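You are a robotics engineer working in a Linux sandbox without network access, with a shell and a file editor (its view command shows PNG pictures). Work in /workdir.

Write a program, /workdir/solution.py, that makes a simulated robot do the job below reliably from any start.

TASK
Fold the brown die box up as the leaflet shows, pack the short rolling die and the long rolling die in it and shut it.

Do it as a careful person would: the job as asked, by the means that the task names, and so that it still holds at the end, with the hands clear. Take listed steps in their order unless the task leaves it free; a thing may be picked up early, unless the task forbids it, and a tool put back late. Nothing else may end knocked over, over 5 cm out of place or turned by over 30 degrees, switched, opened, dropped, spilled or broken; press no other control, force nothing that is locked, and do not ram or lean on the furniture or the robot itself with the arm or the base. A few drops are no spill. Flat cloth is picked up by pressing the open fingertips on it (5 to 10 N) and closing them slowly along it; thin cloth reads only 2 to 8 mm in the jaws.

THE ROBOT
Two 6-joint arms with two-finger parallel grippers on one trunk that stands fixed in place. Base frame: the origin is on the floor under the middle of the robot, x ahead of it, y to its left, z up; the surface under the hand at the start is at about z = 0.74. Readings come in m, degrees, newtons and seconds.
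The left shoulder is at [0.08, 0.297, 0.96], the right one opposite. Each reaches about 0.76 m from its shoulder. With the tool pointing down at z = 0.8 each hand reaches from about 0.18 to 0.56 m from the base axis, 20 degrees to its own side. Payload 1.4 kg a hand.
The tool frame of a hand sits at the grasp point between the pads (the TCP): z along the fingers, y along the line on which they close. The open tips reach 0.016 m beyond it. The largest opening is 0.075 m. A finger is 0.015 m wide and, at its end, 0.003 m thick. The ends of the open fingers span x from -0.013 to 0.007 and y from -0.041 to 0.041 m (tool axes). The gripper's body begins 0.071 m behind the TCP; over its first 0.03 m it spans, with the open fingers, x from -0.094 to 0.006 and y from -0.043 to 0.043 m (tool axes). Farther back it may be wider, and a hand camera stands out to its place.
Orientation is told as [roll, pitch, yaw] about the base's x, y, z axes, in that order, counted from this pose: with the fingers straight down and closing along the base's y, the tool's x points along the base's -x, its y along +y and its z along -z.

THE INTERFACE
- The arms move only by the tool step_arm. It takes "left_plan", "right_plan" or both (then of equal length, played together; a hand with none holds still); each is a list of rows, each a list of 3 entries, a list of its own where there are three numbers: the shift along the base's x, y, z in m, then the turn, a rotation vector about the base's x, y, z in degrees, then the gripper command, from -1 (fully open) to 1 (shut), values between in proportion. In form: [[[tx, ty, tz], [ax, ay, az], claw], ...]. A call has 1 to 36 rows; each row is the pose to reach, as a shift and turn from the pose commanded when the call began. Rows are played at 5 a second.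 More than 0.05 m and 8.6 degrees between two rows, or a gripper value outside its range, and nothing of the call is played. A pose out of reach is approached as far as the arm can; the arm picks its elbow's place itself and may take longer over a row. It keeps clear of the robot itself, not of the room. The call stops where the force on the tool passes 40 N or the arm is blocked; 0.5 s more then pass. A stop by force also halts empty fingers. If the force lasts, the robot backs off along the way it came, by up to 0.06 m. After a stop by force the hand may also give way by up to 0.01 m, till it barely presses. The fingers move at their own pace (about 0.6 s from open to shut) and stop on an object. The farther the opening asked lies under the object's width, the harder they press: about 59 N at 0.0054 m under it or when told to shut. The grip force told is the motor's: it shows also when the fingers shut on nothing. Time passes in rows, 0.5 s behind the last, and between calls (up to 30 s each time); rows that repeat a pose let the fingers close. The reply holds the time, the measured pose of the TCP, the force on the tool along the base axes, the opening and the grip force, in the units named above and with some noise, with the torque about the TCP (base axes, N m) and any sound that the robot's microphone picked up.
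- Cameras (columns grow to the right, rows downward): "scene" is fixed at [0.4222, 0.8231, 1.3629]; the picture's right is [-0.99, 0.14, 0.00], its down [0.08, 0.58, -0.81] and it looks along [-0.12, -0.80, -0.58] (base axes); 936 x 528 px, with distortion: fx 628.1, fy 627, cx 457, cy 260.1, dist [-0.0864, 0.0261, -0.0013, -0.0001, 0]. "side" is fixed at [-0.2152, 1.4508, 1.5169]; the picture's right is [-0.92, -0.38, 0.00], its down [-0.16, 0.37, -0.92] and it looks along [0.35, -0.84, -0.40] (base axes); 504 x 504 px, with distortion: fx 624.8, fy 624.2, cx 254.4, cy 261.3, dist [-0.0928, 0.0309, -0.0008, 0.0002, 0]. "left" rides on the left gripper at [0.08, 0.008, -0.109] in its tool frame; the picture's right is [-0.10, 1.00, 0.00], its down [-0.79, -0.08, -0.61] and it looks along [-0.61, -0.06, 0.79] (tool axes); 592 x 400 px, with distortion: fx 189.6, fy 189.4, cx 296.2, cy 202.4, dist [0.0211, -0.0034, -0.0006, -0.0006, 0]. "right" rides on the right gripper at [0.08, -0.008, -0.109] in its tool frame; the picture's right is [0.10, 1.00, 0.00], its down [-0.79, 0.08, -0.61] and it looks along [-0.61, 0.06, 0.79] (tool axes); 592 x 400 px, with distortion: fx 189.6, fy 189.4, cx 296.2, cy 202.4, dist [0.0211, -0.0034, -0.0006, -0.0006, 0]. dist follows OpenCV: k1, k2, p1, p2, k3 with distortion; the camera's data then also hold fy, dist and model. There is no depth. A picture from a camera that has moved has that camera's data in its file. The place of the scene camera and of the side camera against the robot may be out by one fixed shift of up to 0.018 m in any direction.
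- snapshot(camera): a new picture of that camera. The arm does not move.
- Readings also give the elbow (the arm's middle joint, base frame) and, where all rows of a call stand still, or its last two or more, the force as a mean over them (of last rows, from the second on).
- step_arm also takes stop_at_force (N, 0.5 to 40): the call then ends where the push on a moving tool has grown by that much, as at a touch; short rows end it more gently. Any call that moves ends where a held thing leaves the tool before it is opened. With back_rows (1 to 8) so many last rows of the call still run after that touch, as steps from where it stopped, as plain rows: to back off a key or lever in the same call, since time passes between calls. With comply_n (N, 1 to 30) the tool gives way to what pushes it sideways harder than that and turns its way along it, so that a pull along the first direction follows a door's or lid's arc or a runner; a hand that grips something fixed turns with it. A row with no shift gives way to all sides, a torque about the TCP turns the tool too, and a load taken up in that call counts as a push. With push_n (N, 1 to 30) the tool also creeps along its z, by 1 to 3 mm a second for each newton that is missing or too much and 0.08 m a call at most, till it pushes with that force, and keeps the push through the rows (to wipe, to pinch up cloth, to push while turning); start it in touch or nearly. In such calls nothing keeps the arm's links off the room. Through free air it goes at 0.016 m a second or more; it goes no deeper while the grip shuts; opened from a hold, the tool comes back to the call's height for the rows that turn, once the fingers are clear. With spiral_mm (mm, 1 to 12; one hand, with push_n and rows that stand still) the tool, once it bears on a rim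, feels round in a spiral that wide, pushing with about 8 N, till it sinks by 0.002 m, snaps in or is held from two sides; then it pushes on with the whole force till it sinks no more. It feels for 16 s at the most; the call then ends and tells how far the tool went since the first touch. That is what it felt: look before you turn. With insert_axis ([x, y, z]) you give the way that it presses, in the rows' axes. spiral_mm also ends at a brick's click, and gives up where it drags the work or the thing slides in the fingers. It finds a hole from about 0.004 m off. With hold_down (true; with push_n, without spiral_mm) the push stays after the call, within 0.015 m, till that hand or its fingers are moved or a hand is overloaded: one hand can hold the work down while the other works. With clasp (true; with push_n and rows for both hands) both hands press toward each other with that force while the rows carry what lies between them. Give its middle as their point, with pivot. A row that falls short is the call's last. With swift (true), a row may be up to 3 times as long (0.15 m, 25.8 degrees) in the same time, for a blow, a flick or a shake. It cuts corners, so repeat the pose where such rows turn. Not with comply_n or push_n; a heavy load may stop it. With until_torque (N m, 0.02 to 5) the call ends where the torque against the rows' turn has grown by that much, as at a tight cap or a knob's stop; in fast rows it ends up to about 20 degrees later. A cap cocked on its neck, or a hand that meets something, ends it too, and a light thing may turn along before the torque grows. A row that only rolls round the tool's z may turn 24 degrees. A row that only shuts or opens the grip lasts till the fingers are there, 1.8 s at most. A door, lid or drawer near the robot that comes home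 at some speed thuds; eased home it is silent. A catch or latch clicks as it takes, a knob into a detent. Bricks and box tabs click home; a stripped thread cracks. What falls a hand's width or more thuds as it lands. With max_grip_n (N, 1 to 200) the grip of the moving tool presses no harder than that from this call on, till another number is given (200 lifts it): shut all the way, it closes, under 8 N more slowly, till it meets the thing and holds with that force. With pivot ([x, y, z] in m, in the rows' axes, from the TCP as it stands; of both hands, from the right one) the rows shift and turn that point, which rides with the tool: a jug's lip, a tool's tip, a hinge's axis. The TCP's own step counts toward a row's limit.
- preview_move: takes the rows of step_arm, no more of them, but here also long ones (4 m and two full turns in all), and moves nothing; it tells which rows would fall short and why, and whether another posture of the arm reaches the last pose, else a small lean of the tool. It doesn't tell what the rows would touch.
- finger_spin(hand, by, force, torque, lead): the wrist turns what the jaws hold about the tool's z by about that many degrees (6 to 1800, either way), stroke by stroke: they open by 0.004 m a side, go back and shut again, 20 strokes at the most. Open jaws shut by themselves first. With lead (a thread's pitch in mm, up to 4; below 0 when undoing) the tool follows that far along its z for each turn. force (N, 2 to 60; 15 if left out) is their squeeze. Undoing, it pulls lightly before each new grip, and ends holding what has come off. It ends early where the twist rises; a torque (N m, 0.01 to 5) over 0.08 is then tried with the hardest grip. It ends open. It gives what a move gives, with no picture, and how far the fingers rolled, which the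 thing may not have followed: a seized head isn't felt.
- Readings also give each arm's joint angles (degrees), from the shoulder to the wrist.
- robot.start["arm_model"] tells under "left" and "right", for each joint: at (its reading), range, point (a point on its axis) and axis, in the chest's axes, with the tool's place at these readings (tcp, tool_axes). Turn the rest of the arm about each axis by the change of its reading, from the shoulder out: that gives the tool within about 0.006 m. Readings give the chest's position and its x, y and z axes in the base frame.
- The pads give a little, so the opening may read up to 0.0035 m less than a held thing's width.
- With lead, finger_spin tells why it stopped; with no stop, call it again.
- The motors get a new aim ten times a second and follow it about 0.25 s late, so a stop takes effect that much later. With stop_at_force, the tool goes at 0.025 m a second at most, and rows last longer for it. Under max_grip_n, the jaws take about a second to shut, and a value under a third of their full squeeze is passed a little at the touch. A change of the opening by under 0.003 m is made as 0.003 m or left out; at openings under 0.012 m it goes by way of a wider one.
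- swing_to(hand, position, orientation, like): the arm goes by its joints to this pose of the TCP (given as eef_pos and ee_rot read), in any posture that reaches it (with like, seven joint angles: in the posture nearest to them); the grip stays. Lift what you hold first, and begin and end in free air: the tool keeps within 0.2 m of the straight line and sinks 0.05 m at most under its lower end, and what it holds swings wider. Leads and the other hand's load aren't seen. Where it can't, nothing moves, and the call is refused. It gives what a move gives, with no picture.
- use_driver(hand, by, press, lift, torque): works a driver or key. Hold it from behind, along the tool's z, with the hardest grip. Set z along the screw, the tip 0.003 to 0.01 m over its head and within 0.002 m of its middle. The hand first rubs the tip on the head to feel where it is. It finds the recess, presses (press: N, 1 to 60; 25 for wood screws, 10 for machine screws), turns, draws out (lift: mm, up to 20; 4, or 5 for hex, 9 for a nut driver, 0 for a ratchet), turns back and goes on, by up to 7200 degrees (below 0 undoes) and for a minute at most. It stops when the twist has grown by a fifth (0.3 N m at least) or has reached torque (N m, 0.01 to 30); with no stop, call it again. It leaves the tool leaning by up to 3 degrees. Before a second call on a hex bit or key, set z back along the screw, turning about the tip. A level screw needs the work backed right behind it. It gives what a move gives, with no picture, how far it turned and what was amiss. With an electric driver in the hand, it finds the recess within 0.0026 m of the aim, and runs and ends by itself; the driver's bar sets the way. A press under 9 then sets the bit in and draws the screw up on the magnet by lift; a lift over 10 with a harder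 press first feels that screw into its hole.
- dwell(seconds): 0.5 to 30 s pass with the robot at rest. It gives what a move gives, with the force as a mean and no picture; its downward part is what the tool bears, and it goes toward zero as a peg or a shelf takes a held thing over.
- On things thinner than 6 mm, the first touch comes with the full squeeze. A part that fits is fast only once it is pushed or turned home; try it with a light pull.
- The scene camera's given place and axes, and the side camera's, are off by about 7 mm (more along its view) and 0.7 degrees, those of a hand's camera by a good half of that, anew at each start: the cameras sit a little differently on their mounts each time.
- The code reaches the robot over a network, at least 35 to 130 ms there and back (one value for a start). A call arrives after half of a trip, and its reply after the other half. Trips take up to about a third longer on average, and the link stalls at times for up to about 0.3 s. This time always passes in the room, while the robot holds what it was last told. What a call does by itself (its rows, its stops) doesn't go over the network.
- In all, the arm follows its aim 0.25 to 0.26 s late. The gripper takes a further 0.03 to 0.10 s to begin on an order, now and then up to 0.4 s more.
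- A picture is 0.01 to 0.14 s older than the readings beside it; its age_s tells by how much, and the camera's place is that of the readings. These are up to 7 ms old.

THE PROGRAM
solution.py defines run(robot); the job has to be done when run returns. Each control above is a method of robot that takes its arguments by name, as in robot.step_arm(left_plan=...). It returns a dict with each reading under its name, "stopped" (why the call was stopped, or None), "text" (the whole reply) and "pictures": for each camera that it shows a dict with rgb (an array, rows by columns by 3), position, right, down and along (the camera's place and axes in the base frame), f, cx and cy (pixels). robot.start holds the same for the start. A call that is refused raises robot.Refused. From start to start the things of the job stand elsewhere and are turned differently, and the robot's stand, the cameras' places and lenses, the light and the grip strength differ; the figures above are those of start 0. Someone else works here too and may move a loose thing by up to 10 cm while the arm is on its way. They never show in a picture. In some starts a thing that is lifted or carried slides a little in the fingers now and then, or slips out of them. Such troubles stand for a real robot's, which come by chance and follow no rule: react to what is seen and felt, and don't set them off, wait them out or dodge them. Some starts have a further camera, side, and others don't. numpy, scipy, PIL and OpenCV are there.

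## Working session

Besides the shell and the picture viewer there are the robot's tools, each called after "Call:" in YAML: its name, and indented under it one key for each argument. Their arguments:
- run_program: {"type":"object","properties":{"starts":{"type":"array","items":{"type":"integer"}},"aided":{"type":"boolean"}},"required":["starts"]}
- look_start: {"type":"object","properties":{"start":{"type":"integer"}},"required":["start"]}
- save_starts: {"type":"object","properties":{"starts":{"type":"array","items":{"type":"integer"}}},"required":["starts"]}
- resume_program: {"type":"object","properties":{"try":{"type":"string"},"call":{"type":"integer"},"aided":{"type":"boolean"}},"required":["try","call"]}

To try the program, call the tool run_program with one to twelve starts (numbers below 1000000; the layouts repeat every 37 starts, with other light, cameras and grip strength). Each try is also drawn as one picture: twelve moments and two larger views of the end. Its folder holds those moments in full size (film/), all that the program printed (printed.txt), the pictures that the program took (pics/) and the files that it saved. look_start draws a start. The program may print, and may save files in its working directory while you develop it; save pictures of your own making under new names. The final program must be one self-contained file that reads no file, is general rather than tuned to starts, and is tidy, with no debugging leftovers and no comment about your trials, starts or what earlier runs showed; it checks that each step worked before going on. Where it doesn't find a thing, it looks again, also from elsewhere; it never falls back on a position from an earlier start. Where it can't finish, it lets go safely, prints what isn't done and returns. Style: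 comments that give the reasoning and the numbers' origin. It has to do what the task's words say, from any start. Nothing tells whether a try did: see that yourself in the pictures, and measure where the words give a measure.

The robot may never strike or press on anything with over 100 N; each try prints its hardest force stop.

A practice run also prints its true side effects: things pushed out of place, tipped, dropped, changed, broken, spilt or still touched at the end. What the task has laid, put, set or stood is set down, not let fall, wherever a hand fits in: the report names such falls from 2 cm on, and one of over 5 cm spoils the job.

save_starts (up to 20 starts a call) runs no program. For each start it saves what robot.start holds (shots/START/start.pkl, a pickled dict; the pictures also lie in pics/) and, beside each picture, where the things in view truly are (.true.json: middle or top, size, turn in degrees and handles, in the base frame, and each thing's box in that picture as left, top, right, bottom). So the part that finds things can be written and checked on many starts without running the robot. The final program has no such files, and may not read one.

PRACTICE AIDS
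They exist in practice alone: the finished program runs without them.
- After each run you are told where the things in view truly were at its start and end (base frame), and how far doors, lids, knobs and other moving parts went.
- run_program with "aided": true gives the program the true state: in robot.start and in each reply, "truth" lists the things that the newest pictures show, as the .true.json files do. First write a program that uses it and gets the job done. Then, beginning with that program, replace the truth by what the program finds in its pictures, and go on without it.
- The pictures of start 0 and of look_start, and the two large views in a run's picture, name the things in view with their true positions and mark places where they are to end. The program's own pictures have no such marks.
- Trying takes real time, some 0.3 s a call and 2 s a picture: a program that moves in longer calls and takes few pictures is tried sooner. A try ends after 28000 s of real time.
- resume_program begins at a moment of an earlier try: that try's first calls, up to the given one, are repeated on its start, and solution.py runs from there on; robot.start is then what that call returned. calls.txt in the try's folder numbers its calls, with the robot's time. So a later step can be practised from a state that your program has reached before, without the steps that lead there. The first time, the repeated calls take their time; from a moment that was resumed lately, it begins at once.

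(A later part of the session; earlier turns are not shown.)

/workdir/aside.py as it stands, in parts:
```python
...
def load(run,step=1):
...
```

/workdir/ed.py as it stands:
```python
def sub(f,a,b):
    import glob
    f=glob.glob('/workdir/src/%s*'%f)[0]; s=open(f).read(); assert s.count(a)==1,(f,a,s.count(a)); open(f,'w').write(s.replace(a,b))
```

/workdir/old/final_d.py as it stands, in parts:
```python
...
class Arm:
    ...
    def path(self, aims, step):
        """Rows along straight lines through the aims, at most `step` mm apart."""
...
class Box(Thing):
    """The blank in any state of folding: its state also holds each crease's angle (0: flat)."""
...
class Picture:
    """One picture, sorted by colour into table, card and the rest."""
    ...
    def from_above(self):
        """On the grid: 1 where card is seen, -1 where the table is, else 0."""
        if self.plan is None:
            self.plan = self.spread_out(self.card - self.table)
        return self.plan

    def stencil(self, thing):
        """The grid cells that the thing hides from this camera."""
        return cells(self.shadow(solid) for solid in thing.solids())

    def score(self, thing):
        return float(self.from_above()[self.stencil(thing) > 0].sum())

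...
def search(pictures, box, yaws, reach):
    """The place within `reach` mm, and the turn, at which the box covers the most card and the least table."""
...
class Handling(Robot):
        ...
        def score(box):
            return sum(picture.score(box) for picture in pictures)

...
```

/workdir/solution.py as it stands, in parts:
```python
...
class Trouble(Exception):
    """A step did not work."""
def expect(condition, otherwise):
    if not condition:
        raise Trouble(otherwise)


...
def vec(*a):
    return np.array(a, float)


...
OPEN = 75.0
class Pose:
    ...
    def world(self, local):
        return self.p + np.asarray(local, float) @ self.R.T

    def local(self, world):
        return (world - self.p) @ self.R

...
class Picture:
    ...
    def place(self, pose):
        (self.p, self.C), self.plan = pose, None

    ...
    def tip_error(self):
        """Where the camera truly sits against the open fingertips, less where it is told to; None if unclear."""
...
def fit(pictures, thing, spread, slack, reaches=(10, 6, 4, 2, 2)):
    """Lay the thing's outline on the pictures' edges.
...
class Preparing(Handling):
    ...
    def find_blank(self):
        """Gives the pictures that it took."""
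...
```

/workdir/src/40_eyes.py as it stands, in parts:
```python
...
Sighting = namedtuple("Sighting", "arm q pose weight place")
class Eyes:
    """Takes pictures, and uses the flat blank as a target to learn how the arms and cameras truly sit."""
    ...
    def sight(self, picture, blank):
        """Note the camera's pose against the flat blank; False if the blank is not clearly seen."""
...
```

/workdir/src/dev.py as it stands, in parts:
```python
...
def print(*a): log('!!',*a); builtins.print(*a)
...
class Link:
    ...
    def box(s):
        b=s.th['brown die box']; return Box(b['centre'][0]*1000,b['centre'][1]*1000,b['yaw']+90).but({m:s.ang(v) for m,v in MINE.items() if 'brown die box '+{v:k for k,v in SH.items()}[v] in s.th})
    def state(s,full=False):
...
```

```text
truly, at the start (base frame, m): brown die box middle [0.44, -0.024, 0.741], turned -16.0 degrees; short rolling die middle [0.401, 0.247, 0.748], turned -36.0 degrees; brown die box inside top [0.441, -0.023, 0.743], turned -16.0 degrees; long rolling die middle [0.634, -0.219, 0.748], turned -160.0 degrees; brown die box left back ear middle [0.364, 0.084, 0.741], turned to 0.0 degrees (shut 90.0, open 0.0); brown die box left lid wing middle [0.399, 0.159, 0.741], turned to 0.0 degrees (shut 90.0, open 0.0); brown die box left side middle [0.341, 0.005, 0.741], turned to -0.0 degrees (shut 90.0, open 0.0); brown die box back wall middle [0.463, 0.056, 0.741], turned to -0.0 degrees (shut 90.0, open 0.0); brown die box lid middle [0.485, 0.131, 0.741], turned to -0.0 degrees (shut 90.0, open 0.0); brown die box left front ear middle [0.318, -0.075, 0.741], turned to -0.0 degrees (shut 90.0, open 0.0); brown die box lid flap middle [0.505, 0.201, 0.741], turned to -0.0 degrees (shut 90.0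, open 0.0); brown die box front wall middle [0.417, -0.104, 0.741], turned to -0.0 degrees (shut 90.0, open 0.0); brown die box right lid wing middle [0.573, 0.108, 0.741], turned to 0.0 degrees (shut 90.0, open 0.0); brown die box wall top middle [0.409, -0.133, 0.741], turned to -0.0 degrees (shut 90.0, open 0.0); brown die box right back ear middle [0.562, 0.027, 0.741], turned to 0.0 degrees (shut 90.0, open 0.0); brown die box right side middle [0.539, -0.053, 0.741], turned to -0.0 degrees (shut 90.0, open 0.0)
truly, at the end (base frame, m): brown die box middle [0.381, -0.009, 0.741], turned 6.0 degrees; short rolling die middle [0.404, 0.022, 0.751], turned -6.0 degrees; brown die box inside top [0.381, -0.007, 0.743], turned 6.0 degrees; long rolling die middle [0.392, -0.023, 0.751], turned -174.0 degrees; brown die box left front ear middle [0.339, -0.067, 0.768], turned to 89.6 degrees (shut 90.0, open 0.0); brown die box wall top middle [0.387, -0.062, 0.795], turned to 82.8 degrees (shut 90.0, open 0.0); brown die box front wall middle [0.387, -0.066, 0.768], turned to 89.5 degrees (shut 90.0, open 0.0); brown die box inner wall middle [0.386, -0.059, 0.769], turned to 96.4 degrees (shut 90.0, open 0.0); brown die box lid flap middle [0.386, -0.054, 0.772], turned to 87.3 degrees (shut 90.0, open 0.0); brown die box left back ear middle [0.328, 0.039, 0.768], turned to 89.4 degrees (shut 90.0, open 0.0); brown die box back wall middle [0.375, 0.048, 0.768], turned to 87.6 degrees (shut 90.0, open 0.0); brown die box right front ear middle [0.434, -0.057, 0.768], turned to 89.6 degrees (shut 90.0, open 0.0); brown die box right back ear middle [0.423, 0.049, 0.768], turned to 89.4 degrees (shut 90.0, open 0.0); brown die box left side middle [0.305, -0.017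, 0.768], turned to 89.3 degrees (shut 90.0, open 0.0); brown die box left lid wing middle [0.309, -0.012, 0.776], turned to 89.0 degrees (shut 90.0, open 0.0); brown die box lid middle [0.38, -0.002, 0.794], turned to 92.5 degrees (shut 90.0, open 0.0)
truly, parts that move: brown die box left back ear turns from 90 (shut) to 0 (open) degrees: 0 at the start, -9.7 to 153.4 on the way, 89.4 at the end; brown die box left lid wing turns from 90 (shut) to 0 (open) degrees: 0 at the start, 0 to 151.4 on the way, 89 at the end; brown die box left side turns from 90 (shut) to 0 (open) degrees: -0 at the start, -0 to 139.4 on the way, 89.3 at the end; brown die box back wall turns from 90 (shut) to 0 (open) degrees: -0 at the start, -0.7 to 90.5 on the way, 87.6 at the end; brown die box lid turns from 90 (shut) to 0 (open) degrees: -0 at the start, -0.1 to 92.5 on the way, 92.5 at the end; brown die box left front ear turns from 90 (shut) to 0 (open) degrees: -0 at the start, -9.8 to 155.1 on the way, 89.6 at the end; brown die box lid flap turns from 90 (shut) to 0 (open) degrees: -0 at the start, -15.6 to 129.2 on the way, 87.3 at the end; brown die box front wall turns from 90 (shut) to 0 (open) degrees: -0 at the start, -0.1 to 90.5 on the way, 89.5 at the end
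The box is folded, packed and shut.
```

```bash
cd /workdir; ls runs/071_start204/pics | grep png | tr '\n' ' '; echo; ls runs/071_start202/pics | grep png | tail -12 | tr '\n' ' '; cat src/30_sight.py | sed -n 1,400p
```

```text
000_left.png 000_right.png 000_scene.png 000_side.png 002_left.png 003_right.png 004_scene.png 006_left.png 009_left.png 011_left.png 015_right.png 018_right.png 020_right.png 023_scene.png 024_left.png 025_right.png 026_scene.png 034_left.png 035_right.png 036_scene.png 041_left.png 042_right.png 043_scene.png 044_left.png 045_right.png 046_scene.png 048_left.png 051_left.png 053_left.png 056_left.png 060_right.png 063_right.png 065_right.png 068_right.png 070_scene.png 082_left.png 083_right.png 084_scene.png 096_left.png 097_right.png 098_scene.png 110_left.png 111_right.png 112_scene.png 114_left.png 115_right.png 116_scene.png 
348_left.png 351_right.png 352_scene.png 358_right.png 364_right.png 365_scene.png 372_right.png 374_right.png 375_scene.png 419_left.png 420_right.png 421_scene.png # --------------------------------------------------------------------- sight

LEVELS = np.arange(256.0)
LIGHT = np.where(LEVELS < 11, LEVELS / 3295, ((LEVELS / 255 + 0.055) / 1.055) ** 2.4)   # of each level, by sRGB
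GREEN = vec(-0.8, -0.35)    # the table's tint without a cast: the logarithms of its red and blue over its green


def balanced(rgb):
    """A camera's colour cast can make steel, or even the table, look like card. But it shifts all tints alike,
    and any picture holds much of two that lie a known step apart: the table's green and the robot's grey."""
    light = LIGHT[cv2.resize(rgb, None, fx=0.25, fy=0.25, interpolation=cv2.INTER_AREA)].reshape(-1, 3) + 1e-4
    tints, step = np.log(light[:, ::2] / light[:, 1:2]), 0.05
    bins = np.arange(-4, 4, step)
    counts = cv2.GaussianBlur(np.histogram2d(*tints.T, (bins, bins))[0], (0, 0), 1.5)
    pairs = counts * np.roll(counts, np.round(GREEN / step).astype(int), (0, 1))
    peak = bins[list(np.unravel_index(pairs.argmax(), pairs.shape))] + step / 2
    table = np.median(np.vstack([peak, tints[abs(tints - peak).max(1) < 0.15]]), axis=0)
    r, g, b = (np.interp(LIGHT * gain, LIGHT, LEVELS)[rgb[..., i]]
               for i, gain in enumerate(np.insert(np.exp(GREEN - table), 1, 1)))
    # Where red was burnt out, blue still tells card from grey.
    r = np.maximum(r, (rgb[..., 0] > 250) * g * np.where(b < 0.79 * g, 1.17, 0.97))
    return np.dstack([r, g, b]).astype(np.float32)


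class Picture:
    """One picture, sorted by colour into table, card and the rest."""

    def __init__(self, data):
        self.p = 1000 * np.array(data["position"])
        self.C = np.array([data["right"], data["down"], data["along"]]).T
        self.K = np.array([[data["f"], 0, data["cx"]], [0, data.get("fy", data["f"]), data["cy"]], [0, 0, 1]])
        self.dist = np.array(data.get("dist", np.zeros(5)), float)
        self.arm = self.q = self.plan = None
        rgb = balanced(np.ascontiguousarray(data["rgb"], np.uint8)) + 1
        self.light = cv2.GaussianBlur(rgb[..., 1], (0, 0), 0.5)
        # Zero on card and on its dark cut edges alike, and linear, so that blur does not shift an edge.
        self.green = cv2.GaussianBlur(rgb[..., 1] - 0.87 * rgb[..., 0], (0, 0), 0.7)
        r, g, b = np.moveaxis(cv2.GaussianBlur(rgb, (0, 0), 0.9), 2, 0)
        hue, warmth = (g - r) / (g + r), (g - b) / (g + b)
        # The table's hue is about 0.2, that of grey things 0 and that of card -0.07; card lacks blue.
        self.table = ((hue > 0.1) & (warmth > -0.02) & (g > 30)).astype(np.float32)
        self.card = ((hue < -0.02) & (hue > -0.2) & (warmth > 0.07) & (warmth < 0.3) & (g > 40)).astype(np.float32)

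    def place(self, pose):
        (self.p, self.C), self.plan = pose, None

    def project(self, points, pose=None):
        p, C = pose or (self.p, self.C)
        d = (points - p) @ C
        x, y = np.moveaxis(np.clip(d[..., :2] / np.maximum(d[..., 2:], 1e-3), -2.2, 2.2), -1, 0)
        k1, k2, p1, p2, _ = self.dist
        r2 = x * x + y * y
        k = 1 + r2 * (k1 + r2 * k2)
        return np.stack([x * k + 2 * p1 * x * y + p2 * (r2 + 2 * x * x),
                         y * k + 2 * p2 * x * y + p1 * (r2 + 2 * y * y)], -1) * self.K.diagonal()[:2] + self.K[:2, 2]

    @staticmethod
    def sample(layer, pixels):
        return map_coordinates(layer, [pixels[..., 1], pixels[..., 0]], order=1, cval=0.0)

    def shadow(self, points):
        """Where the sight lines through these points meet the table."""
        drop = np.maximum(self.p[2] - points[..., 2:], 10)
        return self.p[:2] + (points[..., :2] - self.p[:2]) * (self.p[2] - TABLE) / drop

    def outline(self, thing, spacing=4.0):
        """Points where the thing should stand out against the table, as weights of its corners, and
        for each a direction along its edge that has the table on the right."""
        solids = thing.solids()
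        corners = np.vstack(solids)
        flat = self.shadow(corners)
        starts = np.cumsum([0] + [len(s) for s in solids])
        rings = [a + cv2.convexHull(flat[a:b].astype(np.float32), returnPoints=False).ravel()
                 for a, b in zip(starts, starts[1:])]
        first, second = np.concatenate(rings), np.concatenate([np.roll(ring, -1) for ring in rings])
        along = flat[second] - flat[first]
        out = along[:, ::-1] * [1, -1] / (np.linalg.norm(along, axis=1)[:, None] + 1e-9)
        counts = (np.linalg.norm(corners[second] - corners[first], axis=1) / spacing - 0.7).astype(int)
        edge = np.repeat(np.arange(len(first)), counts)
        t = np.concatenate([(np.arange(n) + 0.9) / (n + 0.8) for n in counts])
        weights = np.eye(len(corners))[first[edge]] * (1 - t)[:, None] + np.eye(len(corners))[second[edge]] * t[:, None]
        points, keep = weights @ corners, True
        for beyond in 0.3, 3, 6:
            probe = self.shadow(points) + beyond * out[edge]
            depth = probe @ out.T - (flat[first] * out).sum(1)
            keep &= np.maximum.reduceat(depth, np.cumsum([0] + [len(r) for r in rings[:-1]]), axis=1).min(1) > 0
        keep &= (points[:, 2] < self.p[2] - 30) & ((points - self.p) @ self.C[:, 2] > 40)
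        return weights[keep], (corners[second] - corners[first])[edge][keep]

    def edges(self, thing, reach):
        """Look up to `reach` pixels across the outline for the step into green.
        Gives corner weights, edge normals and the edge's pixels."""
        weights, along = self.outline(thing)
        points = weights @ np.vstack(thing.solids())
        pixels = self.project(points)
        tangent = self.project(points + 0.01 * along) - pixels
        normal = tangent[:, ::-1] * [-1, 1] / (np.linalg.norm(tangent, axis=1)[:, None] + 1e-9)
        offsets = np.arange(-reach - 1, reach + 1.1, 0.5)
        profile = self.sample(self.green, pixels[:, None] + offsets[:, None] * normal[:, None])
        slope = profile[:, 2:] - profile[:, :-2]
        i, k = np.arange(len(points)), slope[:, 1:-1].argmax(1) + 1
        a, b, c = slope[i, k - 1], slope[i, k], slope[i, k + 1]
        found = pixels + normal * (offsets[k + 1] + 0.25 * np.clip((a - c) / (a - 2 * b + c - 1e-9), -1, 1))[:, None]
        inside = ((pixels > 6) & (pixels < np.array(self.green.shape[::-1]) - 6)).all(1)
        good = inside & (b >= np.maximum(a, c)) & (b > 0.15 * self.sample(self.green, found + 3 * normal))
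        good &= np.min([self.sample(self.table, found + d * normal) for d in (2.5, 4)], axis=0) > 0.7
        good &= np.max([self.sample(self.card, found - d * normal) for d in (2, 3.5, 5, 7)], axis=0) > 0.7
        return weights[good], normal[good], found[good]

    def spread_out(self, layer, height=0.0, unseen=0.0):
        """A layer of the picture as it falls on the grid at this height over the table."""
        grid = GRID + vec(0, 0, height)
        pixels = self.project(grid).astype(np.float32)
        pixels[(grid - self.p) @ self.C[:, 2] < 20] = -9
        return cv2.remap(layer, pixels, None, cv2.INTER_LINEAR, borderValue=unseen)

    def from_above(self):
        """On the grid: 1 where card is seen, -1 where the table is, else 0."""
        if self.plan is None:
            self.plan = self.spread_out(self.card - self.table)
        return self.plan

    def stencil(self, thing):
        """The grid cells that the thing hides from this camera."""
        return cells(self.shadow(solid) for solid in thing.solids())

    def score(self, thing):
        return float(self.from_above()[self.stencil(thing) > 0].sum())

    def dies(self):
        """Oblongs of a die's size that are neither table nor card. A die's flanks mirror what it lies on,
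        so it is its top that shows."""
        steel = self.spread_out(1 - self.card - self.table, Die.HEIGHT, 1) > 0.5
        steel = cv2.morphologyEx(steel.astype(np.uint8), cv2.MORPH_OPEN, disc(5))
        count, blobs, sizes, _ = cv2.connectedComponentsWithStats(steel)
        found = []
        for i in range(1, count):
            area = sizes[i, cv2.CC_STAT_AREA] * CELL ** 2
            if 1100 < area < 4200:
                points = GRID[blobs == i][:, :2]
                variances, axes = np.linalg.eigh(np.cov(points.T))
                width, length = np.sqrt(12 * variances)
                if 22 < width < 45 and 52 < length < 105 and area > 0.93 * width * length:
                    found.append(Die(*points.mean(0), heading(axes[:, 1]), length))
        return found

    def tip_error(self):
        """Where the camera truly sits against the open fingertips, less where it is told to; None if unclear."""
        p, C = self.arm.mount
        tips, seen = vec((5, -39, 16), (5, 39, 16)), []    # the corners that the camera sees as their points
        across, down = np.arange(-14, 14, 0.25), np.arange(-14, 20, 0.25)
        for x, y in self.project(tips, (p, C)):
            patch = self.sample(self.light, np.stack(np.meshgrid(x + across, y + down), -1))
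            finger, ground = np.percentile(patch[-24:], 15), np.percentile(patch[:48], 30)
            _, blobs = cv2.connectedComponents((patch < (finger + ground) / 2).astype(np.uint8))
            if ground < 1.5 * finger or not blobs[-1].any():
                return None
            mask = blobs == np.bincount(blobs[-1][blobs[-1] > 0]).argmax()
            top = np.argmax(mask.sum(1) >= 4)
            if not 0 < top < len(down) - 8:
                return None
            seen.append((x + across[mask[top + 8]].mean(), y + down[top]))
        best = least_squares(lambda e: (self.project(tips, (p + e, C)) - seen).ravel(), np.zeros(3))
        return best.x if abs(best.fun).max() < 1.5 else None


CELL = 2.5
GRID = np.stack(np.broadcast_arrays(np.arange(-50, 1000, CELL), np.arange(-650, 750, CELL)[:, None], TABLE), -1)


def cells(outlines):
    """The grid cells inside any of these convex outlines."""
    mask = np.zeros(GRID.shape[:2], np.uint8)
    for outline in outlines:
        corners = np.clip((outline[:, :2] - GRID[0, 0, :2]) / CELL, -999, 999)
        cv2.fillConvexPoly(mask, cv2.convexHull((16 * corners).astype(np.int32)), 1, shift=4)
    return mask


def disc(radius):
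    return cv2.getStructuringElement(cv2.MORPH_ELLIPSE, (2 * int(radius / CELL) + 1,) * 2)


def distance_from(mask):
    """A function that tells how far a point is from the nearest cell of the mask."""
    distances = CELL * cv2.distanceTransform((mask == 0).astype(np.uint8), cv2.DIST_L2, 5)
    return lambda p: float(Picture.sample(distances, (p[None, :2] - GRID[0, 0, :2]) / CELL)[0])


def search(pictures, box, yaws, reach):
    """The place within `reach` mm, and the turn, at which the box covers the most card and the least table."""
    best, n = (-np.inf, box), int(reach / CELL)
    maps = [np.pad(picture.from_above(), n) for picture in pictures]
    for yaw in yaws:
        trial, scores = box.but({"yaw": yaw}), np.zeros((2 * n + 1,) * 2, np.float32)
        for picture, plan in zip(pictures, maps):
            mask = picture.stencil(trial).astype(np.float32)
            x, y, w, h = cv2.boundingRect(mask.astype(np.uint8))
            if w:
                window = plan[y:y + h + 2 * n, x:x + w + 2 * n]
                scores += cv2.matchTemplate(window, mask[y:y + h, x:x + w], cv2.TM_CCORR)
        _, score, _, (i, j) = cv2.minMaxLoc(scores)
        if score > best[0]:
            best = score, trial.but({"x": box.state["x"] + CELL * (i - n), "y": box.state["y"] + CELL * (j - n)})
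    return best[1]


Fit = namedtuple("Fit", "thing points strays weight")
NOISE = 0.8     # pixels for each edge point: four times their scatter, since neighbours err together


def fit(pictures, thing, spread, slack, reaches=(10, 6, 4, 2, 2)):
    """Lay the thing's outline on the pictures' edges.

    spread: the entries of its state that may change, and by about how much. slack: how far each camera
    may be off (mm, degrees); the pictures' poses are corrected. The result holds the thing, the numbers
    of edge points that fit and that do not, and the information matrix."""
    names, n = list(spread), len(spread)
    prior = np.r_[list(spread.values()), np.tile(np.repeat(slack, 3), len(pictures))]
    starts = [(picture.p, picture.C) for picture in pictures]

    def unpack(x):
        return (thing.but({name: thing.state[name] + e for name, e in zip(names, x)}),
                [displaced(start, e) for start, e in zip(starts, x[n:].reshape(-1, 6))])

    def misses(x):
        trial, poses = unpack(x)
        corners = np.vstack(trial.solids())
        return np.concatenate([((picture.project(weights @ corners, pose) - found) * normal).sum(1)
                               for picture, pose, (weights, normal, found) in zip(pictures, poses, edges)])

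    x = np.zeros(len(prior))
    for reach in reaches:
        edges = [picture.edges(unpack(x)[0], reach) for picture in pictures]
        miss = misses(x)
        J = np.stack([(misses(x + 1e-3 * e) - miss) * 1e3 for e in np.eye(len(x))], 1)
        step, weight = 0, np.ones(len(miss))
        for _ in range(6):
            H = J.T * weight @ J / NOISE ** 2 + np.diag(prior ** -2.0)
            step = -np.linalg.solve(H, J.T * weight @ miss / NOISE ** 2 + x / prior ** 2)
            weight = 1 / (1 + (4 * (miss + J @ step) / reach) ** 2)
        x = x + step
        for picture, pose in zip(pictures, unpack(x)[1]):
            picture.place(pose)
    close = abs(misses(x)) < 0.9
    return Fit(unpack(x)[0], close.sum(), (~close).sum(), H)


FOCUS = 150.0   # a camera's error is told for the point this far ahead of it: about where the fingertips are


def displaced(pose, error):
    p, C = pose
    turned = turn(error[3:]) @ C
    return p + error[:3] + FOCUS * (C - turned)[:, 2], turned


def displacement(pose, other):
    return np.r_[other[0] - pose[0] + FOCUS * (other[1] - pose[1])[:, 2], rotvec(other[1] @ pose[1].T)]
```

View /workdir/runs/071_start204/film.png

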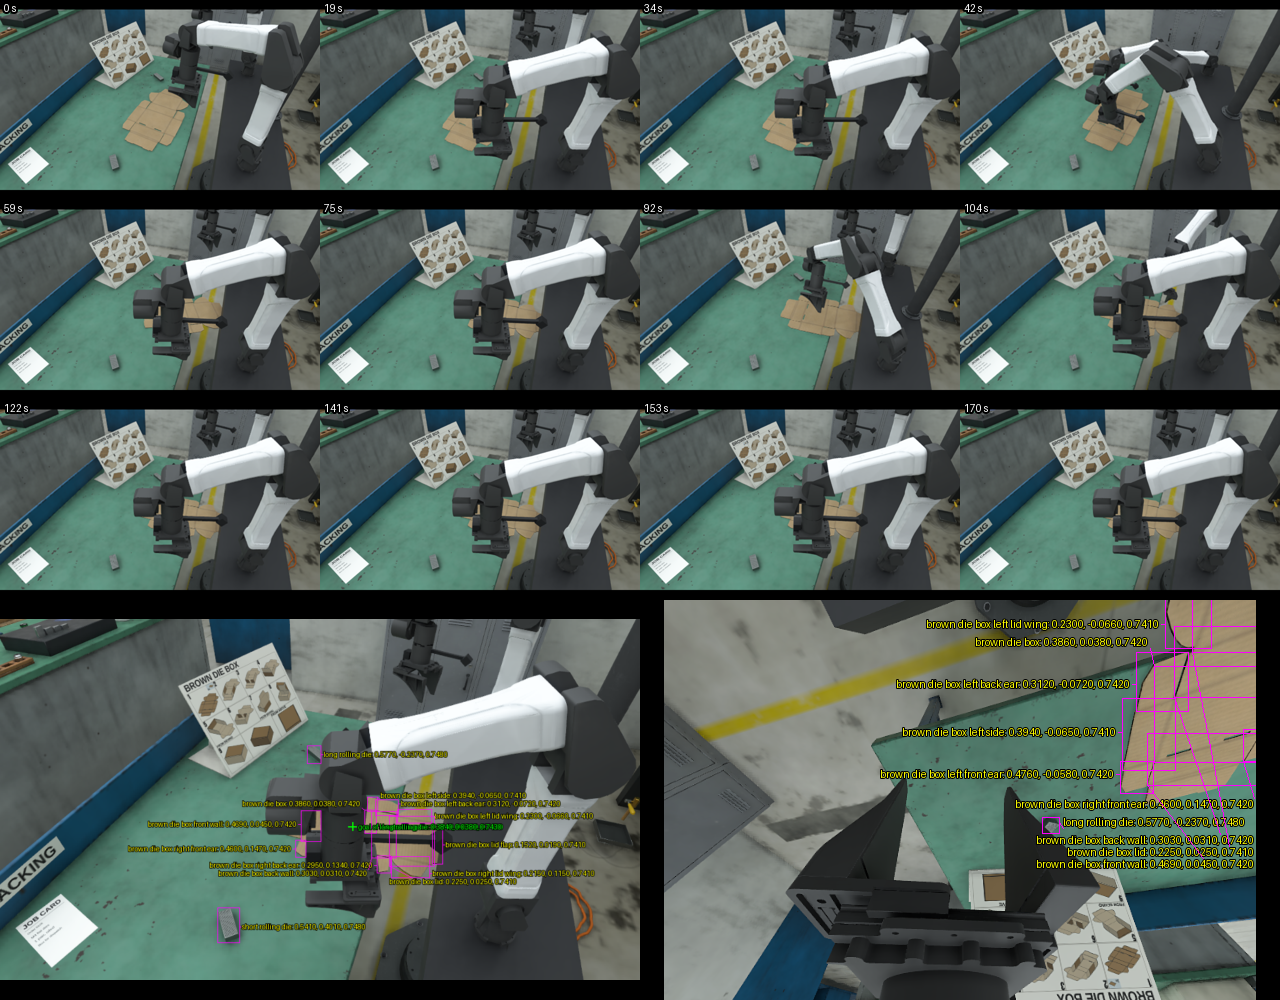

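```bash
cd /workdir && cat src/40_eyes.py | sed -n 1,60p; cat > t204.py <<'E'
import json,cv2,numpy as np,sys,importlib.util
spec=importlib.util.spec_from_file_location('S',sys.argv[1]); S=importlib.util.module_from_spec(spec); spec.loader.exec_module(S)
def pic(d,n):
    j=json.load(open(f'{d}/pics/{n}.json')); j['rgb']=cv2.imread(f'{d}/pics/{n}.png')[...,::-1]; return S.Picture(j)
if __name__=='__main__':
  d='runs/071_start204'; ims=[]
  for names in (('002_left','003_right','004_scene'),('041_left','042_right','043_scene'),('044_left','045_right','046_scene'),('082_left','083_right','084_scene')):
    P=[pic(d,n) for n in names]
    for yaws in (np.arange(-90,90,6),np.arange(90,270,6)):
        b=S.search(P,S.Box(420,50,0),yaws,300); print(names[0],{k:round(float(b.state[k])) for k in ('x','y','yaw')},[p.score(b) for p in P],sum(p.score(b) for p in P))
  b=S.search(P,S.Box(420,50,0),np.arange(0,360,6),300)
  row=[]
  for p in P:
    im=np.dstack([(p.from_above()*100+128).astype(np.uint8)]*3)
    for bb,c in ((b,(0,0,255)),(S.Box(386,38,185),(0,255,0))):
        cs,_=cv2.findContours(p.stencil(bb),cv2.RETR_EXTERNAL,cv2.CHAIN_APPROX_NONE); cv2.drawContours(im,cs,-1,c,1)
    row.append(im[120:440])
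  top=np.hstack([cv2.resize(cv2.imread(f'{d}/pics/{n}.png'),(420,280)) for n in names])
  cv2.imwrite('v/t.png',np.vstack([top,np.hstack(row)]))
E
python3 t204.py old/final_d.py
```

```text
# ---------------------------------------------------------------------- eyes

Sighting = namedtuple("Sighting", "arm q pose weight place")


class Eyes:
    """Takes pictures, and uses the flat blank as a target to learn how the arms and cameras truly sit."""

    def __init__(self, robot):
        self.robot = robot
        self.scene = np.zeros(6)    # the scene camera's error
        self.told = Picture(robot.link.start["pictures"]["scene"])
        self.told = self.told.p, self.told.C
        self.sightings = []         # camera poses in the blank's frame
        self.places = []            # where the blank lay for them: x, y, yaw

    def take(self, arm=None):
        """A picture from this arm's camera, else from the scene camera."""
        name = arm.name if arm else "scene"
        picture = Picture(self.robot.link.snapshot(camera=name)["pictures"][name])
        if arm:
            R = picture.C @ arm.mount[1].T
            picture.arm, picture.q = arm, arm.settled(joints(arm.side, picture.p - R @ arm.mount[0], R))
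            arm.nudge = np.zeros(3)
            arm.renew()
        picture.place(self.pose(arm, picture.q))
        return picture

    def pose(self, arm, q):
        return arm.camera(q) if arm else displaced(self.told, self.scene)

    def sight(self, picture, blank):
        """Note the camera's pose against the flat blank; False if the blank is not clearly seen."""
        arm = picture.arm
        error = picture.tip_error() if arm and arm.gap > OPEN - 1 else None
        if error is not None:
            arm.tip_errors.append(error)
        seen = search([picture], blank, blank.state["yaw"] + np.arange(-8, 9, 4), 70)
        result = fit([picture], seen, {}, (15, 4), (16, 10, 6, 4, 3, 2, 2))
        if result.points < 90 or result.strays > 0.18 * result.points:
            return False
        frame = seen.frame
        back = np.kron(np.eye(2), frame.R)
        self.sightings.append(Sighting(arm, picture.q, (frame.local(picture.p), frame.R.T @ picture.C),
                                       back.T @ result.weight @ back, len(self.places) - 1))
        return True

    def calibrate(self):
        """Find the joint zeros, shifts and skews that explain all sightings; gives the blank's last place."""
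        arms = self.robot.arms
        whiten = []
        for s in self.sightings:
            # Besides the picture's own doubt, a hand is about 1.2 mm and 0.2 degrees off from pose to pose.
            scatter = np.repeat((1.2, 0.2) if s.arm else (0.2, 0.02), 3)
            whiten.append(np.linalg.inv(np.linalg.cholesky(np.linalg.inv(s.weight) + np.diag(scatter ** 2))))

        def misses(x):
            self.scene, self.places = x[24:30], list(x[30:].reshape(-1, 3))
            out = [self.scene / np.repeat((12, 0.7), 3)]
            for arm, e in zip(arms, x[:24].reshape(2, 12)):
002_left {'x': 465, 'y': 128, 'yaw': -90} [11106.4404296875, 7789.4921875, 3743.6123046875] 22639.544921875
002_left {'x': 462, 'y': 132, 'yaw': 264} [11721.2919921875, 6963.9228515625, 4113.5517578125] 22798.7666015625
041_left {'x': 282, 'y': 30, 'yaw': 0} [10130.6953125, 4458.3271484375, 5502.5400390625] 20091.5625
041_left {'x': 360, 'y': 32, 'yaw': 180} [10758.5693359375, 4473.388671875, 5325.826171875] 20557.7841796875
044_left {'x': 282, 'y': 30, 'yaw': 0} [10130.123046875, 4463.6611328125, 5530.666015625] 20124.4501953125
044_left {'x': 360, 'y': 32, 'yaw': 180} [10758.3017578125, 4478.361328125, 5352.4345703125] 20589.09765625
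082_left {'x': 285, 'y': 30, 'yaw': 0} [10687.2265625, 5094.7294921875, 5388.1923828125] 21170.1484375
082_left {'x': 360, 'y': 32, 'yaw': 180} [11438.484375, 5010.16015625, 5207.7158203125] 21656.3603515625
```

View /workdir/v/t.png

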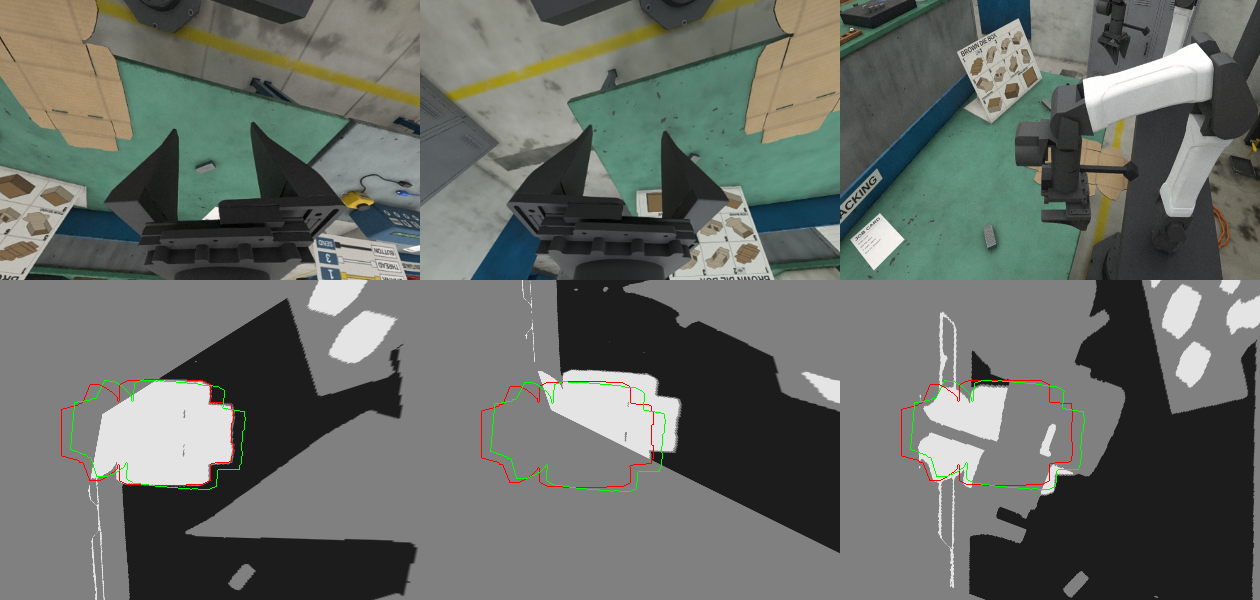

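```bash
cd /workdir && nproc && cat > tflip.py <<'E'
import sys,glob,os,numpy as np,cv2
sys.argv=['x','old/final_d.py']
from t204 import S,pic
from multiprocessing import Pool
cv2.setNumThreads(1)
def one(d):
    names=sorted(os.path.basename(f)[:-4] for f in glob.glob(d+'/pics/*.png')); names=[n for n in names if not n.startswith('000')]
    k=[i for i,n in enumerate(names) if n.endswith('scene')][1]; P=[pic(d,n) for n in names[:k+1]]; out=[]
    b=S.search(P[:3],S.Box(420,50,0),np.arange(0,360,6),300); y=b.state['yaw']
    for Q in (P[:3],P):
        a=S.search(Q,b,y+np.arange(-12,13,6),60); f=S.search(Q,S.Box(420,50,0),y+np.arange(150,211,6),300)
        out.append(sum(p.score(a) for p in Q)/sum(p.score(f) for p in Q))
    return d[5:],round(out[0],3),round(out[1],3)
with Pool(os.cpu_count()) as p: R=p.map(one,[d for r in ('067','070','071') for d in sorted(glob.glob(f'runs/{r}_*'))])
R.sort(key=lambda r:r[1]); print(R[:12]); print(min(r[2] for r in R), np.median([r[1:] for r in R],axis=0))
E
time timeout 150 python3 tflip.py
python3 - <<'E'
import cv2,numpy as np
ims=[cv2.resize(cv2.imread(f'runs/071_start202/pics/{n}.png'),(444,300)) for n in ('372_right','374_right','420_right')]
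cv2.imwrite('v/d202.png',np.hstack(ims))
E
```

```text
2
[('067_start181', 1.018, 1.021), ('070_start196', 1.026, 1.049), ('071_start199', 1.029, 1.034), ('067_start176', 1.03, 1.034), ('071_start208', 1.032, 1.051), ('067_start175', 1.034, 1.024), ('067_start180', 1.034, 1.024), ('070_start186', 1.034, 1.045), ('071_start203', 1.034, 1.04), ('067_start183', 1.036, 1.044), ('070_start192', 1.036, 1.029), ('067_start182', 1.037, 1.051)]
1.021 [1.0475 1.0395]
real	0m20.731s
user	0m35.325s
sys	0m1.436s
```

View /workdir/v/d202.png

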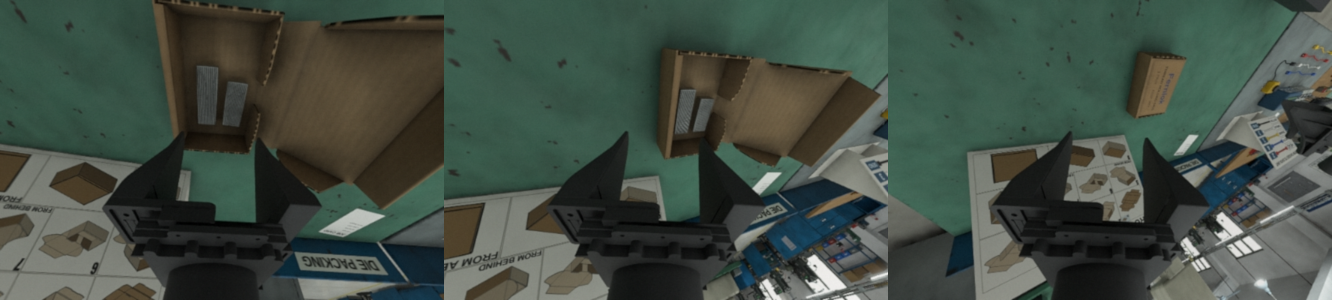

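```bash
cd /workdir && sed -n 60,90p src/40_eyes.py; grep -n "sight\b\|\.sight(\|places\|sightings" src/*.py | grep -v "^src/50"; python3 - <<'E'
from ed import sub
sub('40','''    def sight(self, picture, blank):
        """Note the camera's pose against the flat blank; False if the blank is not clearly seen."""
        arm = picture.arm
        error = picture.tip_error() if arm and arm.gap > OPEN - 1 else None
        if error is not None:
            arm.tip_errors.append(error)
        seen = search([picture], blank, blank.state["yaw"] + np.arange(-8, 9, 4), 70)
        result = fit([picture], seen, {}, (15, 4), (16, 10, 6, 4, 3, 2, 2))
        if result.points < 90 or result.strays > 0.18 * result.points:
            return False
        frame = seen.frame
        back = np.kron(np.eye(2), frame.R)
        self.sightings.append(Sighting(arm, picture.q, (frame.local(picture.p), frame.R.T @ picture.C),
                                       back.T @ result.weight @ back, len(self.places) - 1))
        return True

    def calibrate(self):
        """Find the joint zeros, shifts and skews that explain all sightings; gives the blank's last place."""
        arms = self.robot.arms
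''','''    def sight(self, pictures, blank):
        """Yields the camera's pose against the flat blank for each picture that shows it clearly."""
        for picture in map(copy.copy, pictures):
            seen = search([picture], blank, blank.state["yaw"] + np.arange(-8, 9, 4), 70)
            result = fit([picture], seen, {}, (15, 4), (16, 10, 6, 4, 3, 2, 2))
            if result.points >= 90 and result.strays <= 0.18 * result.points:
                frame, back = seen.frame, np.kron(np.eye(2), seen.frame.R)
                yield Sighting(picture.arm, picture.q, (frame.local(picture.p), frame.R.T @ picture.C),
                               back.T @ result.weight @ back, len(self.places))

    def calibrate(self, pictures, sightings, blank):
        """Find the joint zeros, shifts and skews that explain all sightings so far; gives the blank's place."""
        arms = self.robot.arms
        self.sightings += sightings
        self.places.append(vec(*(blank.state[name] for name in ("x", "y", "yaw"))))
        for picture in pictures:
            error = picture.tip_error() if picture.arm and picture.arm.gap > OPEN - 1 else None
            if error is not None:
                picture.arm.tip_errors.append(error)
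''')
sub('60','''        eyes, known = self.eyes, len(self.eyes.sightings)
        pictures = self.find_blank()
        blank, middle, first = self.box, self.box.frame.world((40, 0, 0)), pictures[-1]
        eyes.places.append(vec(*(blank.state[name] for name in ("x", "y", "yaw"))))
''','''        eyes, pictures = self.eyes, self.find_blank()
        blank, middle, first = self.box, self.box.frame.world((40, 0, 0)), pictures[-1]
''')
sub('60','''        seen = [picture.arm for picture in pictures[3:] if eyes.sight(picture, blank)]
        if min(map(seen.count, self.arms)) < 2:
            del eyes.sightings[known:]
            raise Trouble("the hands' cameras do not see the blank clearly")
        self.box = eyes.calibrate()
''','''        # The blank covers nearly the same area either way round; its edges in the close views tell which way it lies.
        ends = blank, search(pictures[:3], blank, blank.state["yaw"] + np.arange(162, 199, 6), 150)
        self.box, sightings = max(((end, list(eyes.sight(pictures[3:], end))) for end in ends),
                                  key=lambda pair: len(pair[1]))
        expect(all(sum(sighting.arm is arm for sighting in sightings) > 1 for arm in self.arms),
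               "the hands' cameras do not see the blank clearly")
        self.box = eyes.calibrate(pictures[3:], sightings, self.box)
''')
E
awk 'length>120' src/[0-9]*.py; python3 mk.py final; cat > tflip2.py <<'E'
import sys,glob,os,json,types,numpy as np,cv2,time
sys.argv=['x','solution.py']
from t204 import S,pic
from multiprocessing import Pool
cv2.setNumThreads(1)
eyes=types.SimpleNamespace(places=[])
def surveys(d):
    names=sorted(os.path.basename(f)[:-4] for f in glob.glob(d+'/pics/*.png')); names=[n for n in names if not n.startswith('000')]
    sc=[i for i,n in enumerate(names) if n.endswith('scene')]
    return [names[a-2:b+1] for a,b in zip(sc,sc[1:]) if b-a>=6 and a>=2 and names[a-2].endswith('left') and names[a-1].endswith('right')][:2]
def one(d):
    out=[]
    for names in surveys(d):
        P=[pic(d,n) for n in names]
        for p,n in zip(P,names): p.arm=n[4:]
        b=S.search(P[:3],S.Box(420,50,0),np.arange(0,360,6),300)
        f=S.search(P[:3],b,b.state['yaw']+np.arange(162,199,6),150)
        g=S.search(P[:3],f,f.state['yaw']+np.arange(162,199,6),150)
        out.append([''.join(s.arm[0] for s in S.Eyes.sight(eyes,P[3:],e)) for e in (b,f,g)])
    return d[5:],out
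with Pool(2) as p:
    for r in p.map(one,[d for r in ('070','071') for d in sorted(glob.glob(f'runs/{r}_*'))]): print(*r)
E
time timeout 300 python3 tflip2.py
```

```text
            for arm, e in zip(arms, x[:24].reshape(2, 12)):
                arm.zero, arm.shift, arm.skew, arm.nudge = e[:6], e[6:9], e[9:], np.zeros(3)
                # The errors in the sizes that the robot's description gives: degrees in the wrist, yet only
                # some millimetres at the hand.
                home = joints(arm.side, vec(350, 250 * arm.side, 900), rpy())
                out += [arm.zero / vec(1, 1, 1, 2.5, 2.5, 2.5), arm.skew / 0.4,
                        (chain(arm.side, home + arm.zero)[2] + arm.shift - chain(arm.side, home)[2]) / 5]
            for s, W in zip(self.sightings, whiten):
                frame, (p, C) = Frame(*self.places[s.place]), self.pose(s.arm, s.q)
                out.append(W @ displacement(s.pose, (frame.local(p), frame.R.T @ C)))
            return np.concatenate(out)

        x = np.concatenate([np.r_[arm.zero, arm.shift, arm.skew] for arm in arms] + [self.scene] + self.places)
        best = least_squares(misses, x + 1e-3, loss="soft_l1", f_scale=2, x_scale="jac", ftol=1e-4)
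        misses(best.x)
        for arm in arms:
            arm.renew()
        return Box(*self.places[-1])
src/30_sight.py:1:# --------------------------------------------------------------------- sight
src/30_sight.py:62:        """Where the sight lines through these points meet the table."""
src/40_eyes.py:14:        self.sightings = []         # camera poses in the blank's frame
src/40_eyes.py:15:        self.places = []            # where the blank lay for them: x, y, yaw
src/40_eyes.py:32:    def sight(self, picture, blank):
src/40_eyes.py:44:        self.sightings.append(Sighting(arm, picture.q, (frame.local(picture.p), frame.R.T @ picture.C),
src/40_eyes.py:45:                                       back.T @ result.weight @ back, len(self.places) - 1))
src/40_eyes.py:49:        """Find the joint zeros, shifts and skews that explain all sightings; gives the blank's last place."""
src/40_eyes.py:52:        for s in self.sightings:
src/40_eyes.py:58:            self.scene, self.places = x[24:30], list(x[30:].reshape(-1, 3))
src/40_eyes.py:67:            for s, W in zip(self.sightings, whiten):
src/40_eyes.py:68:                frame, (p, C) = Frame(*self.places[s.place]), self.pose(s.arm, s.q)
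src/40_eyes.py:72:        x = np.concatenate([np.r_[arm.zero, arm.shift, arm.skew] for arm in arms] + [self.scene] + self.places)
src/40_eyes.py:77:        return Box(*self.places[-1])
src/60_prepare.py:34:        eyes, known = self.eyes, len(self.eyes.sightings)
src/60_prepare.py:37:        eyes.places.append(vec(*(blank.state[name] for name in ("x", "y", "yaw"))))
src/60_prepare.py:54:        seen = [picture.arm for picture in pictures[3:] if eyes.sight(picture, blank)]
src/60_prepare.py:56:            del eyes.sightings[known:]
src/60_prepare.py:89:        """Yields more and more pictures of the table, from other places each time."""
src/dev.py:12:        place=job.place and (*job.place.p[:2],job.place.yaw),sightings=[(s.arm and s.arm.name,*s[1:]) for s in job.eyes.sightings],places=job.eyes.places,extra={k:v for k,v in job.__dict__.items() if k in('heard','noted')}))
src/dev.py:73:        j.free=np.frombuffer(zlib.decompress(d['free']),np.uint8).reshape(GRID.shape[:2]); j.place=Frame(*d['place']); j.eyes.places=d['places']; j.eyes.sightings=[Sighting(A.get(s[0]),*s[1:]) for s in d['sightings']]; j.__dict__.update(d['extra'])
070_start185 [['lllrrs', '', 'lllrrs'], ['llllrrrs', '', 'llllrrrs']]
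070_start186 [['llrrrs', '', 'llrrrs'], ['lllrrrrs', '', 'lllrrrrs']]
070_start187 [['lllrrrs', '', 'lllrrrs'], ['lllrrrrs', '', 'lllrrrrs']]
070_start188 [['lllrrrs', '', 'lllrrrs'], ['llllrrrs', '', 'llllrrrs']]
070_start189 [['llrrrs', '', 'llrrrs'], ['llllrrrrs', '', 'llllrrrrs']]
070_start190 [['llrrrs', '', 'llrrrs'], ['llllrrrrs', '', 'llllrrrrs']]
070_start191 [['lllrrrs', '', 'lllrrrs'], ['llllrrrrs', '', 'llllrrrrs']]
070_start192 [['llrrrs', '', 'llrrrs'], ['llllrrrrs', '', 'llllrrrrs']]
070_start193 [['lllrrs', '', 'lllrrs'], ['llllrrrrs', '', 'llllrrrrs']]
070_start194 [['lllrrrs', '', 'lllrrrs'], ['lllrrrrs', '', 'lllrrrrs']]
070_start195 [['lllrrrs', '', 'lllrrrs'], ['lllrrrrs', '', 'lllrrrrs']]
070_start196 [['lllrrrs', '', 'lllrrrs'], ['llllrrrrs', '', 'llllrrrrs']]
071_start197 [['lllrrrs', '', 'lllrrrs'], ['lllrrrrs', '', 'lllrrrrs']]
071_start198 [['lllrrrs', '', 'lllrrrs'], ['llllrrrrs', '', 'llllrrrrs']]
071_start199 [['lllrrrs', '', 'lllrrrs'], ['lllrrrrs', 'r', 'lllrrrrs']]
071_start200 [['lllrrrs', '', 'lllrrrs'], ['lllrrrrs', '', 'lllrrrrs']]
071_start201 [['lllrrrs', '', 'lllrrrs'], ['lllrrrrs', '', 'lllrrrrs']]
071_start202 [['lllrrrs', '', 'lllrrrs'], ['lllrrrrs', '', 'lllrrrrs']]
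071_start203 [['lllrrrs', '', 'lllrrrs'], ['llllrrrrs', '', 'llllrrrrs']]
071_start204 [['lllrrs', '', 'lllrrs'], ['lllrrr', '', 'lllrrr']]
071_start205 [['lllrrrs', '', 'lllrrrs'], ['lllrrrrs', '', 'lllrrrrs']]
071_start206 [['lllrrrs', '', 'lllrrrs'], ['llllrrrs', '', 'llllrrrs']]
071_start207 [['lllrrrs', '', 'lllrrrs'], ['lllrrrrs', '', 'lllrrrrs']]
071_start208 [['lllrrr', '', 'lllrrr'], ['llllrrrr', '', 'llllrrrr']]
real	0m55.510s
user	1m48.258s
sys	0m0.741s
```

```bash
cd /workdir && cp solution.py old/final_e.py && mkdir -p old/src_073 && cp src/*.py old/src_073/ && python3 mk.py last=3
```

```text
(no output)
```

Call:
run_program:
  starts: [204]
  aided: true

```text
start 204: the program ran to its end; ended at 115 s after 57 calls; force stops 0; side effects: none; picture: runs/072_start204/film.png
truly, at the start (base frame, m): brown die box middle [0.47, 0.12, 0.741], turned 174.0 degrees; short rolling die middle [0.541, 0.401, 0.748], turned 133.0 degrees; brown die box inside top [0.47, 0.118, 0.743], turned 174.0 degrees; long rolling die middle [0.577, -0.237, 0.748], turned -35.0 degrees; brown die box right side middle [0.367, 0.13, 0.741], turned to -0.0 degrees (shut 90.0, open 0.0); brown die box right front ear middle [0.375, 0.212, 0.741], turned to -0.0 degrees (shut 90.0, open 0.0); brown die box right back ear middle [0.359, 0.048, 0.741], turned to 0.0 degrees (shut 90.0, open 0.0); brown die box front wall middle [0.478, 0.203, 0.741], turned to -0.0 degrees (shut 90.0, open 0.0); brown die box wall top middle [0.481, 0.232, 0.741], turned to -0.0 degrees (shut 90.0, open 0.0); brown die box inner wall middle [0.484, 0.262, 0.741], turned to -0.0 degrees (shut 90.0, open 0.0); brown die box back wall middle [0.462, 0.037, 0.741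], turned to -0.0 degrees (shut 90.0, open 0.0); brown die box right lid wing middle [0.363, -0.034, 0.741], turned to 0.0 degrees (shut 90.0, open 0.0); brown die box lid middle [0.454, -0.041, 0.741], turned to -0.0 degrees (shut 90.0, open 0.0); brown die box left side middle [0.572, 0.109, 0.741], turned to -0.0 degrees (shut 90.0, open 0.0); brown die box left front ear middle [0.58, 0.192, 0.741], turned to -0.0 degrees (shut 90.0, open 0.0); brown die box lid flap middle [0.447, -0.114, 0.741], turned to -0.0 degrees (shut 90.0, open 0.0)
truly, at the end (base frame, m): brown die box middle [0.386, 0.036, 0.741], turned 95.0 degrees; short rolling die middle [0.541, 0.401, 0.748], turned 133.0 degrees; brown die box inside top [0.385, 0.036, 0.743], turned 95.0 degrees; long rolling die middle [0.577, -0.237, 0.748], turned -35.0 degrees; brown die box right back ear middle [0.295, 0.132, 0.742], turned to 0.4 degrees (shut 90.0, open 0.0); brown die box right side middle [0.378, 0.139, 0.742], turned to 0.0 degrees (shut 90.0, open 0.0); brown die box right lid wing middle [0.215, 0.113, 0.741], turned to 0.1 degrees (shut 90.0, open 0.0); brown die box right front ear middle [0.46, 0.146, 0.742], turned to 0.1 degrees (shut 90.0, open 0.0); brown die box left back ear middle [0.313, -0.073, 0.742], turned to 0.2 degrees (shut 90.0, open 0.0); brown die box left lid wing middle [0.23, -0.068, 0.741], turned to 0.1 degrees (shut 90.0, open 0.0); brown die box left side middle [0.395, -0.066, 0.741], turned to 0.0 degrees (shut 90.0, open 0.0); brown die box back wall middle [0.303, 0.03, 0.742], turned to 0.0 degrees (shut 90.0, open 0.0); brown die box lid middle [0.226, 0.023, 0.741], turned to -0.4 degrees (shut 90.0, open 0.0); brown die box left front ear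 middle [0.477, -0.059, 0.742], turned to 0.1 degrees (shut 90.0, open 0.0); brown die box lid flap middle [0.153, 0.017, 0.741], turned to 0.0 degrees (shut 90.0, open 0.0); brown die box front wall middle [0.469, 0.043, 0.742], turned to 0.1 degrees (shut 90.0, open 0.0)
truly, parts that move: brown die box right side turns from 90 (shut) to 0 (open) degrees: -0 at the start, -0 to 0.3 on the way, 0 at the end; brown die box right front ear turns from 90 (shut) to 0 (open) degrees: -0 at the start, -0 to 0.1 on the way, 0.1 at the end; brown die box right back ear turns from 90 (shut) to 0 (open) degrees: 0 at the start, 0 to 0.4 on the way, 0.4 at the end; brown die box front wall turns from 90 (shut) to 0 (open) degrees: -0 at the start, -0 to 0.1 on the way, 0.1 at the end; brown die box wall top turns from 90 (shut) to 0 (open) degrees: -0 at the start, -0 to 0.3 on the way, 0.3 at the end; brown die box inner wall turns from 90 (shut) to 0 (open) degrees: -0 at the start, -0 to -0 on the way, 0 at the end; brown die box back wall turns from 90 (shut) to 0 (open) degrees: -0 at the start, -0 to -0 on the way, 0 at the end; brown die box right lid wing turns from 90 (shut) to 0 (open) degrees: 0 at the start, 0 to 0.1 on the way, 0.1 at the end
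```

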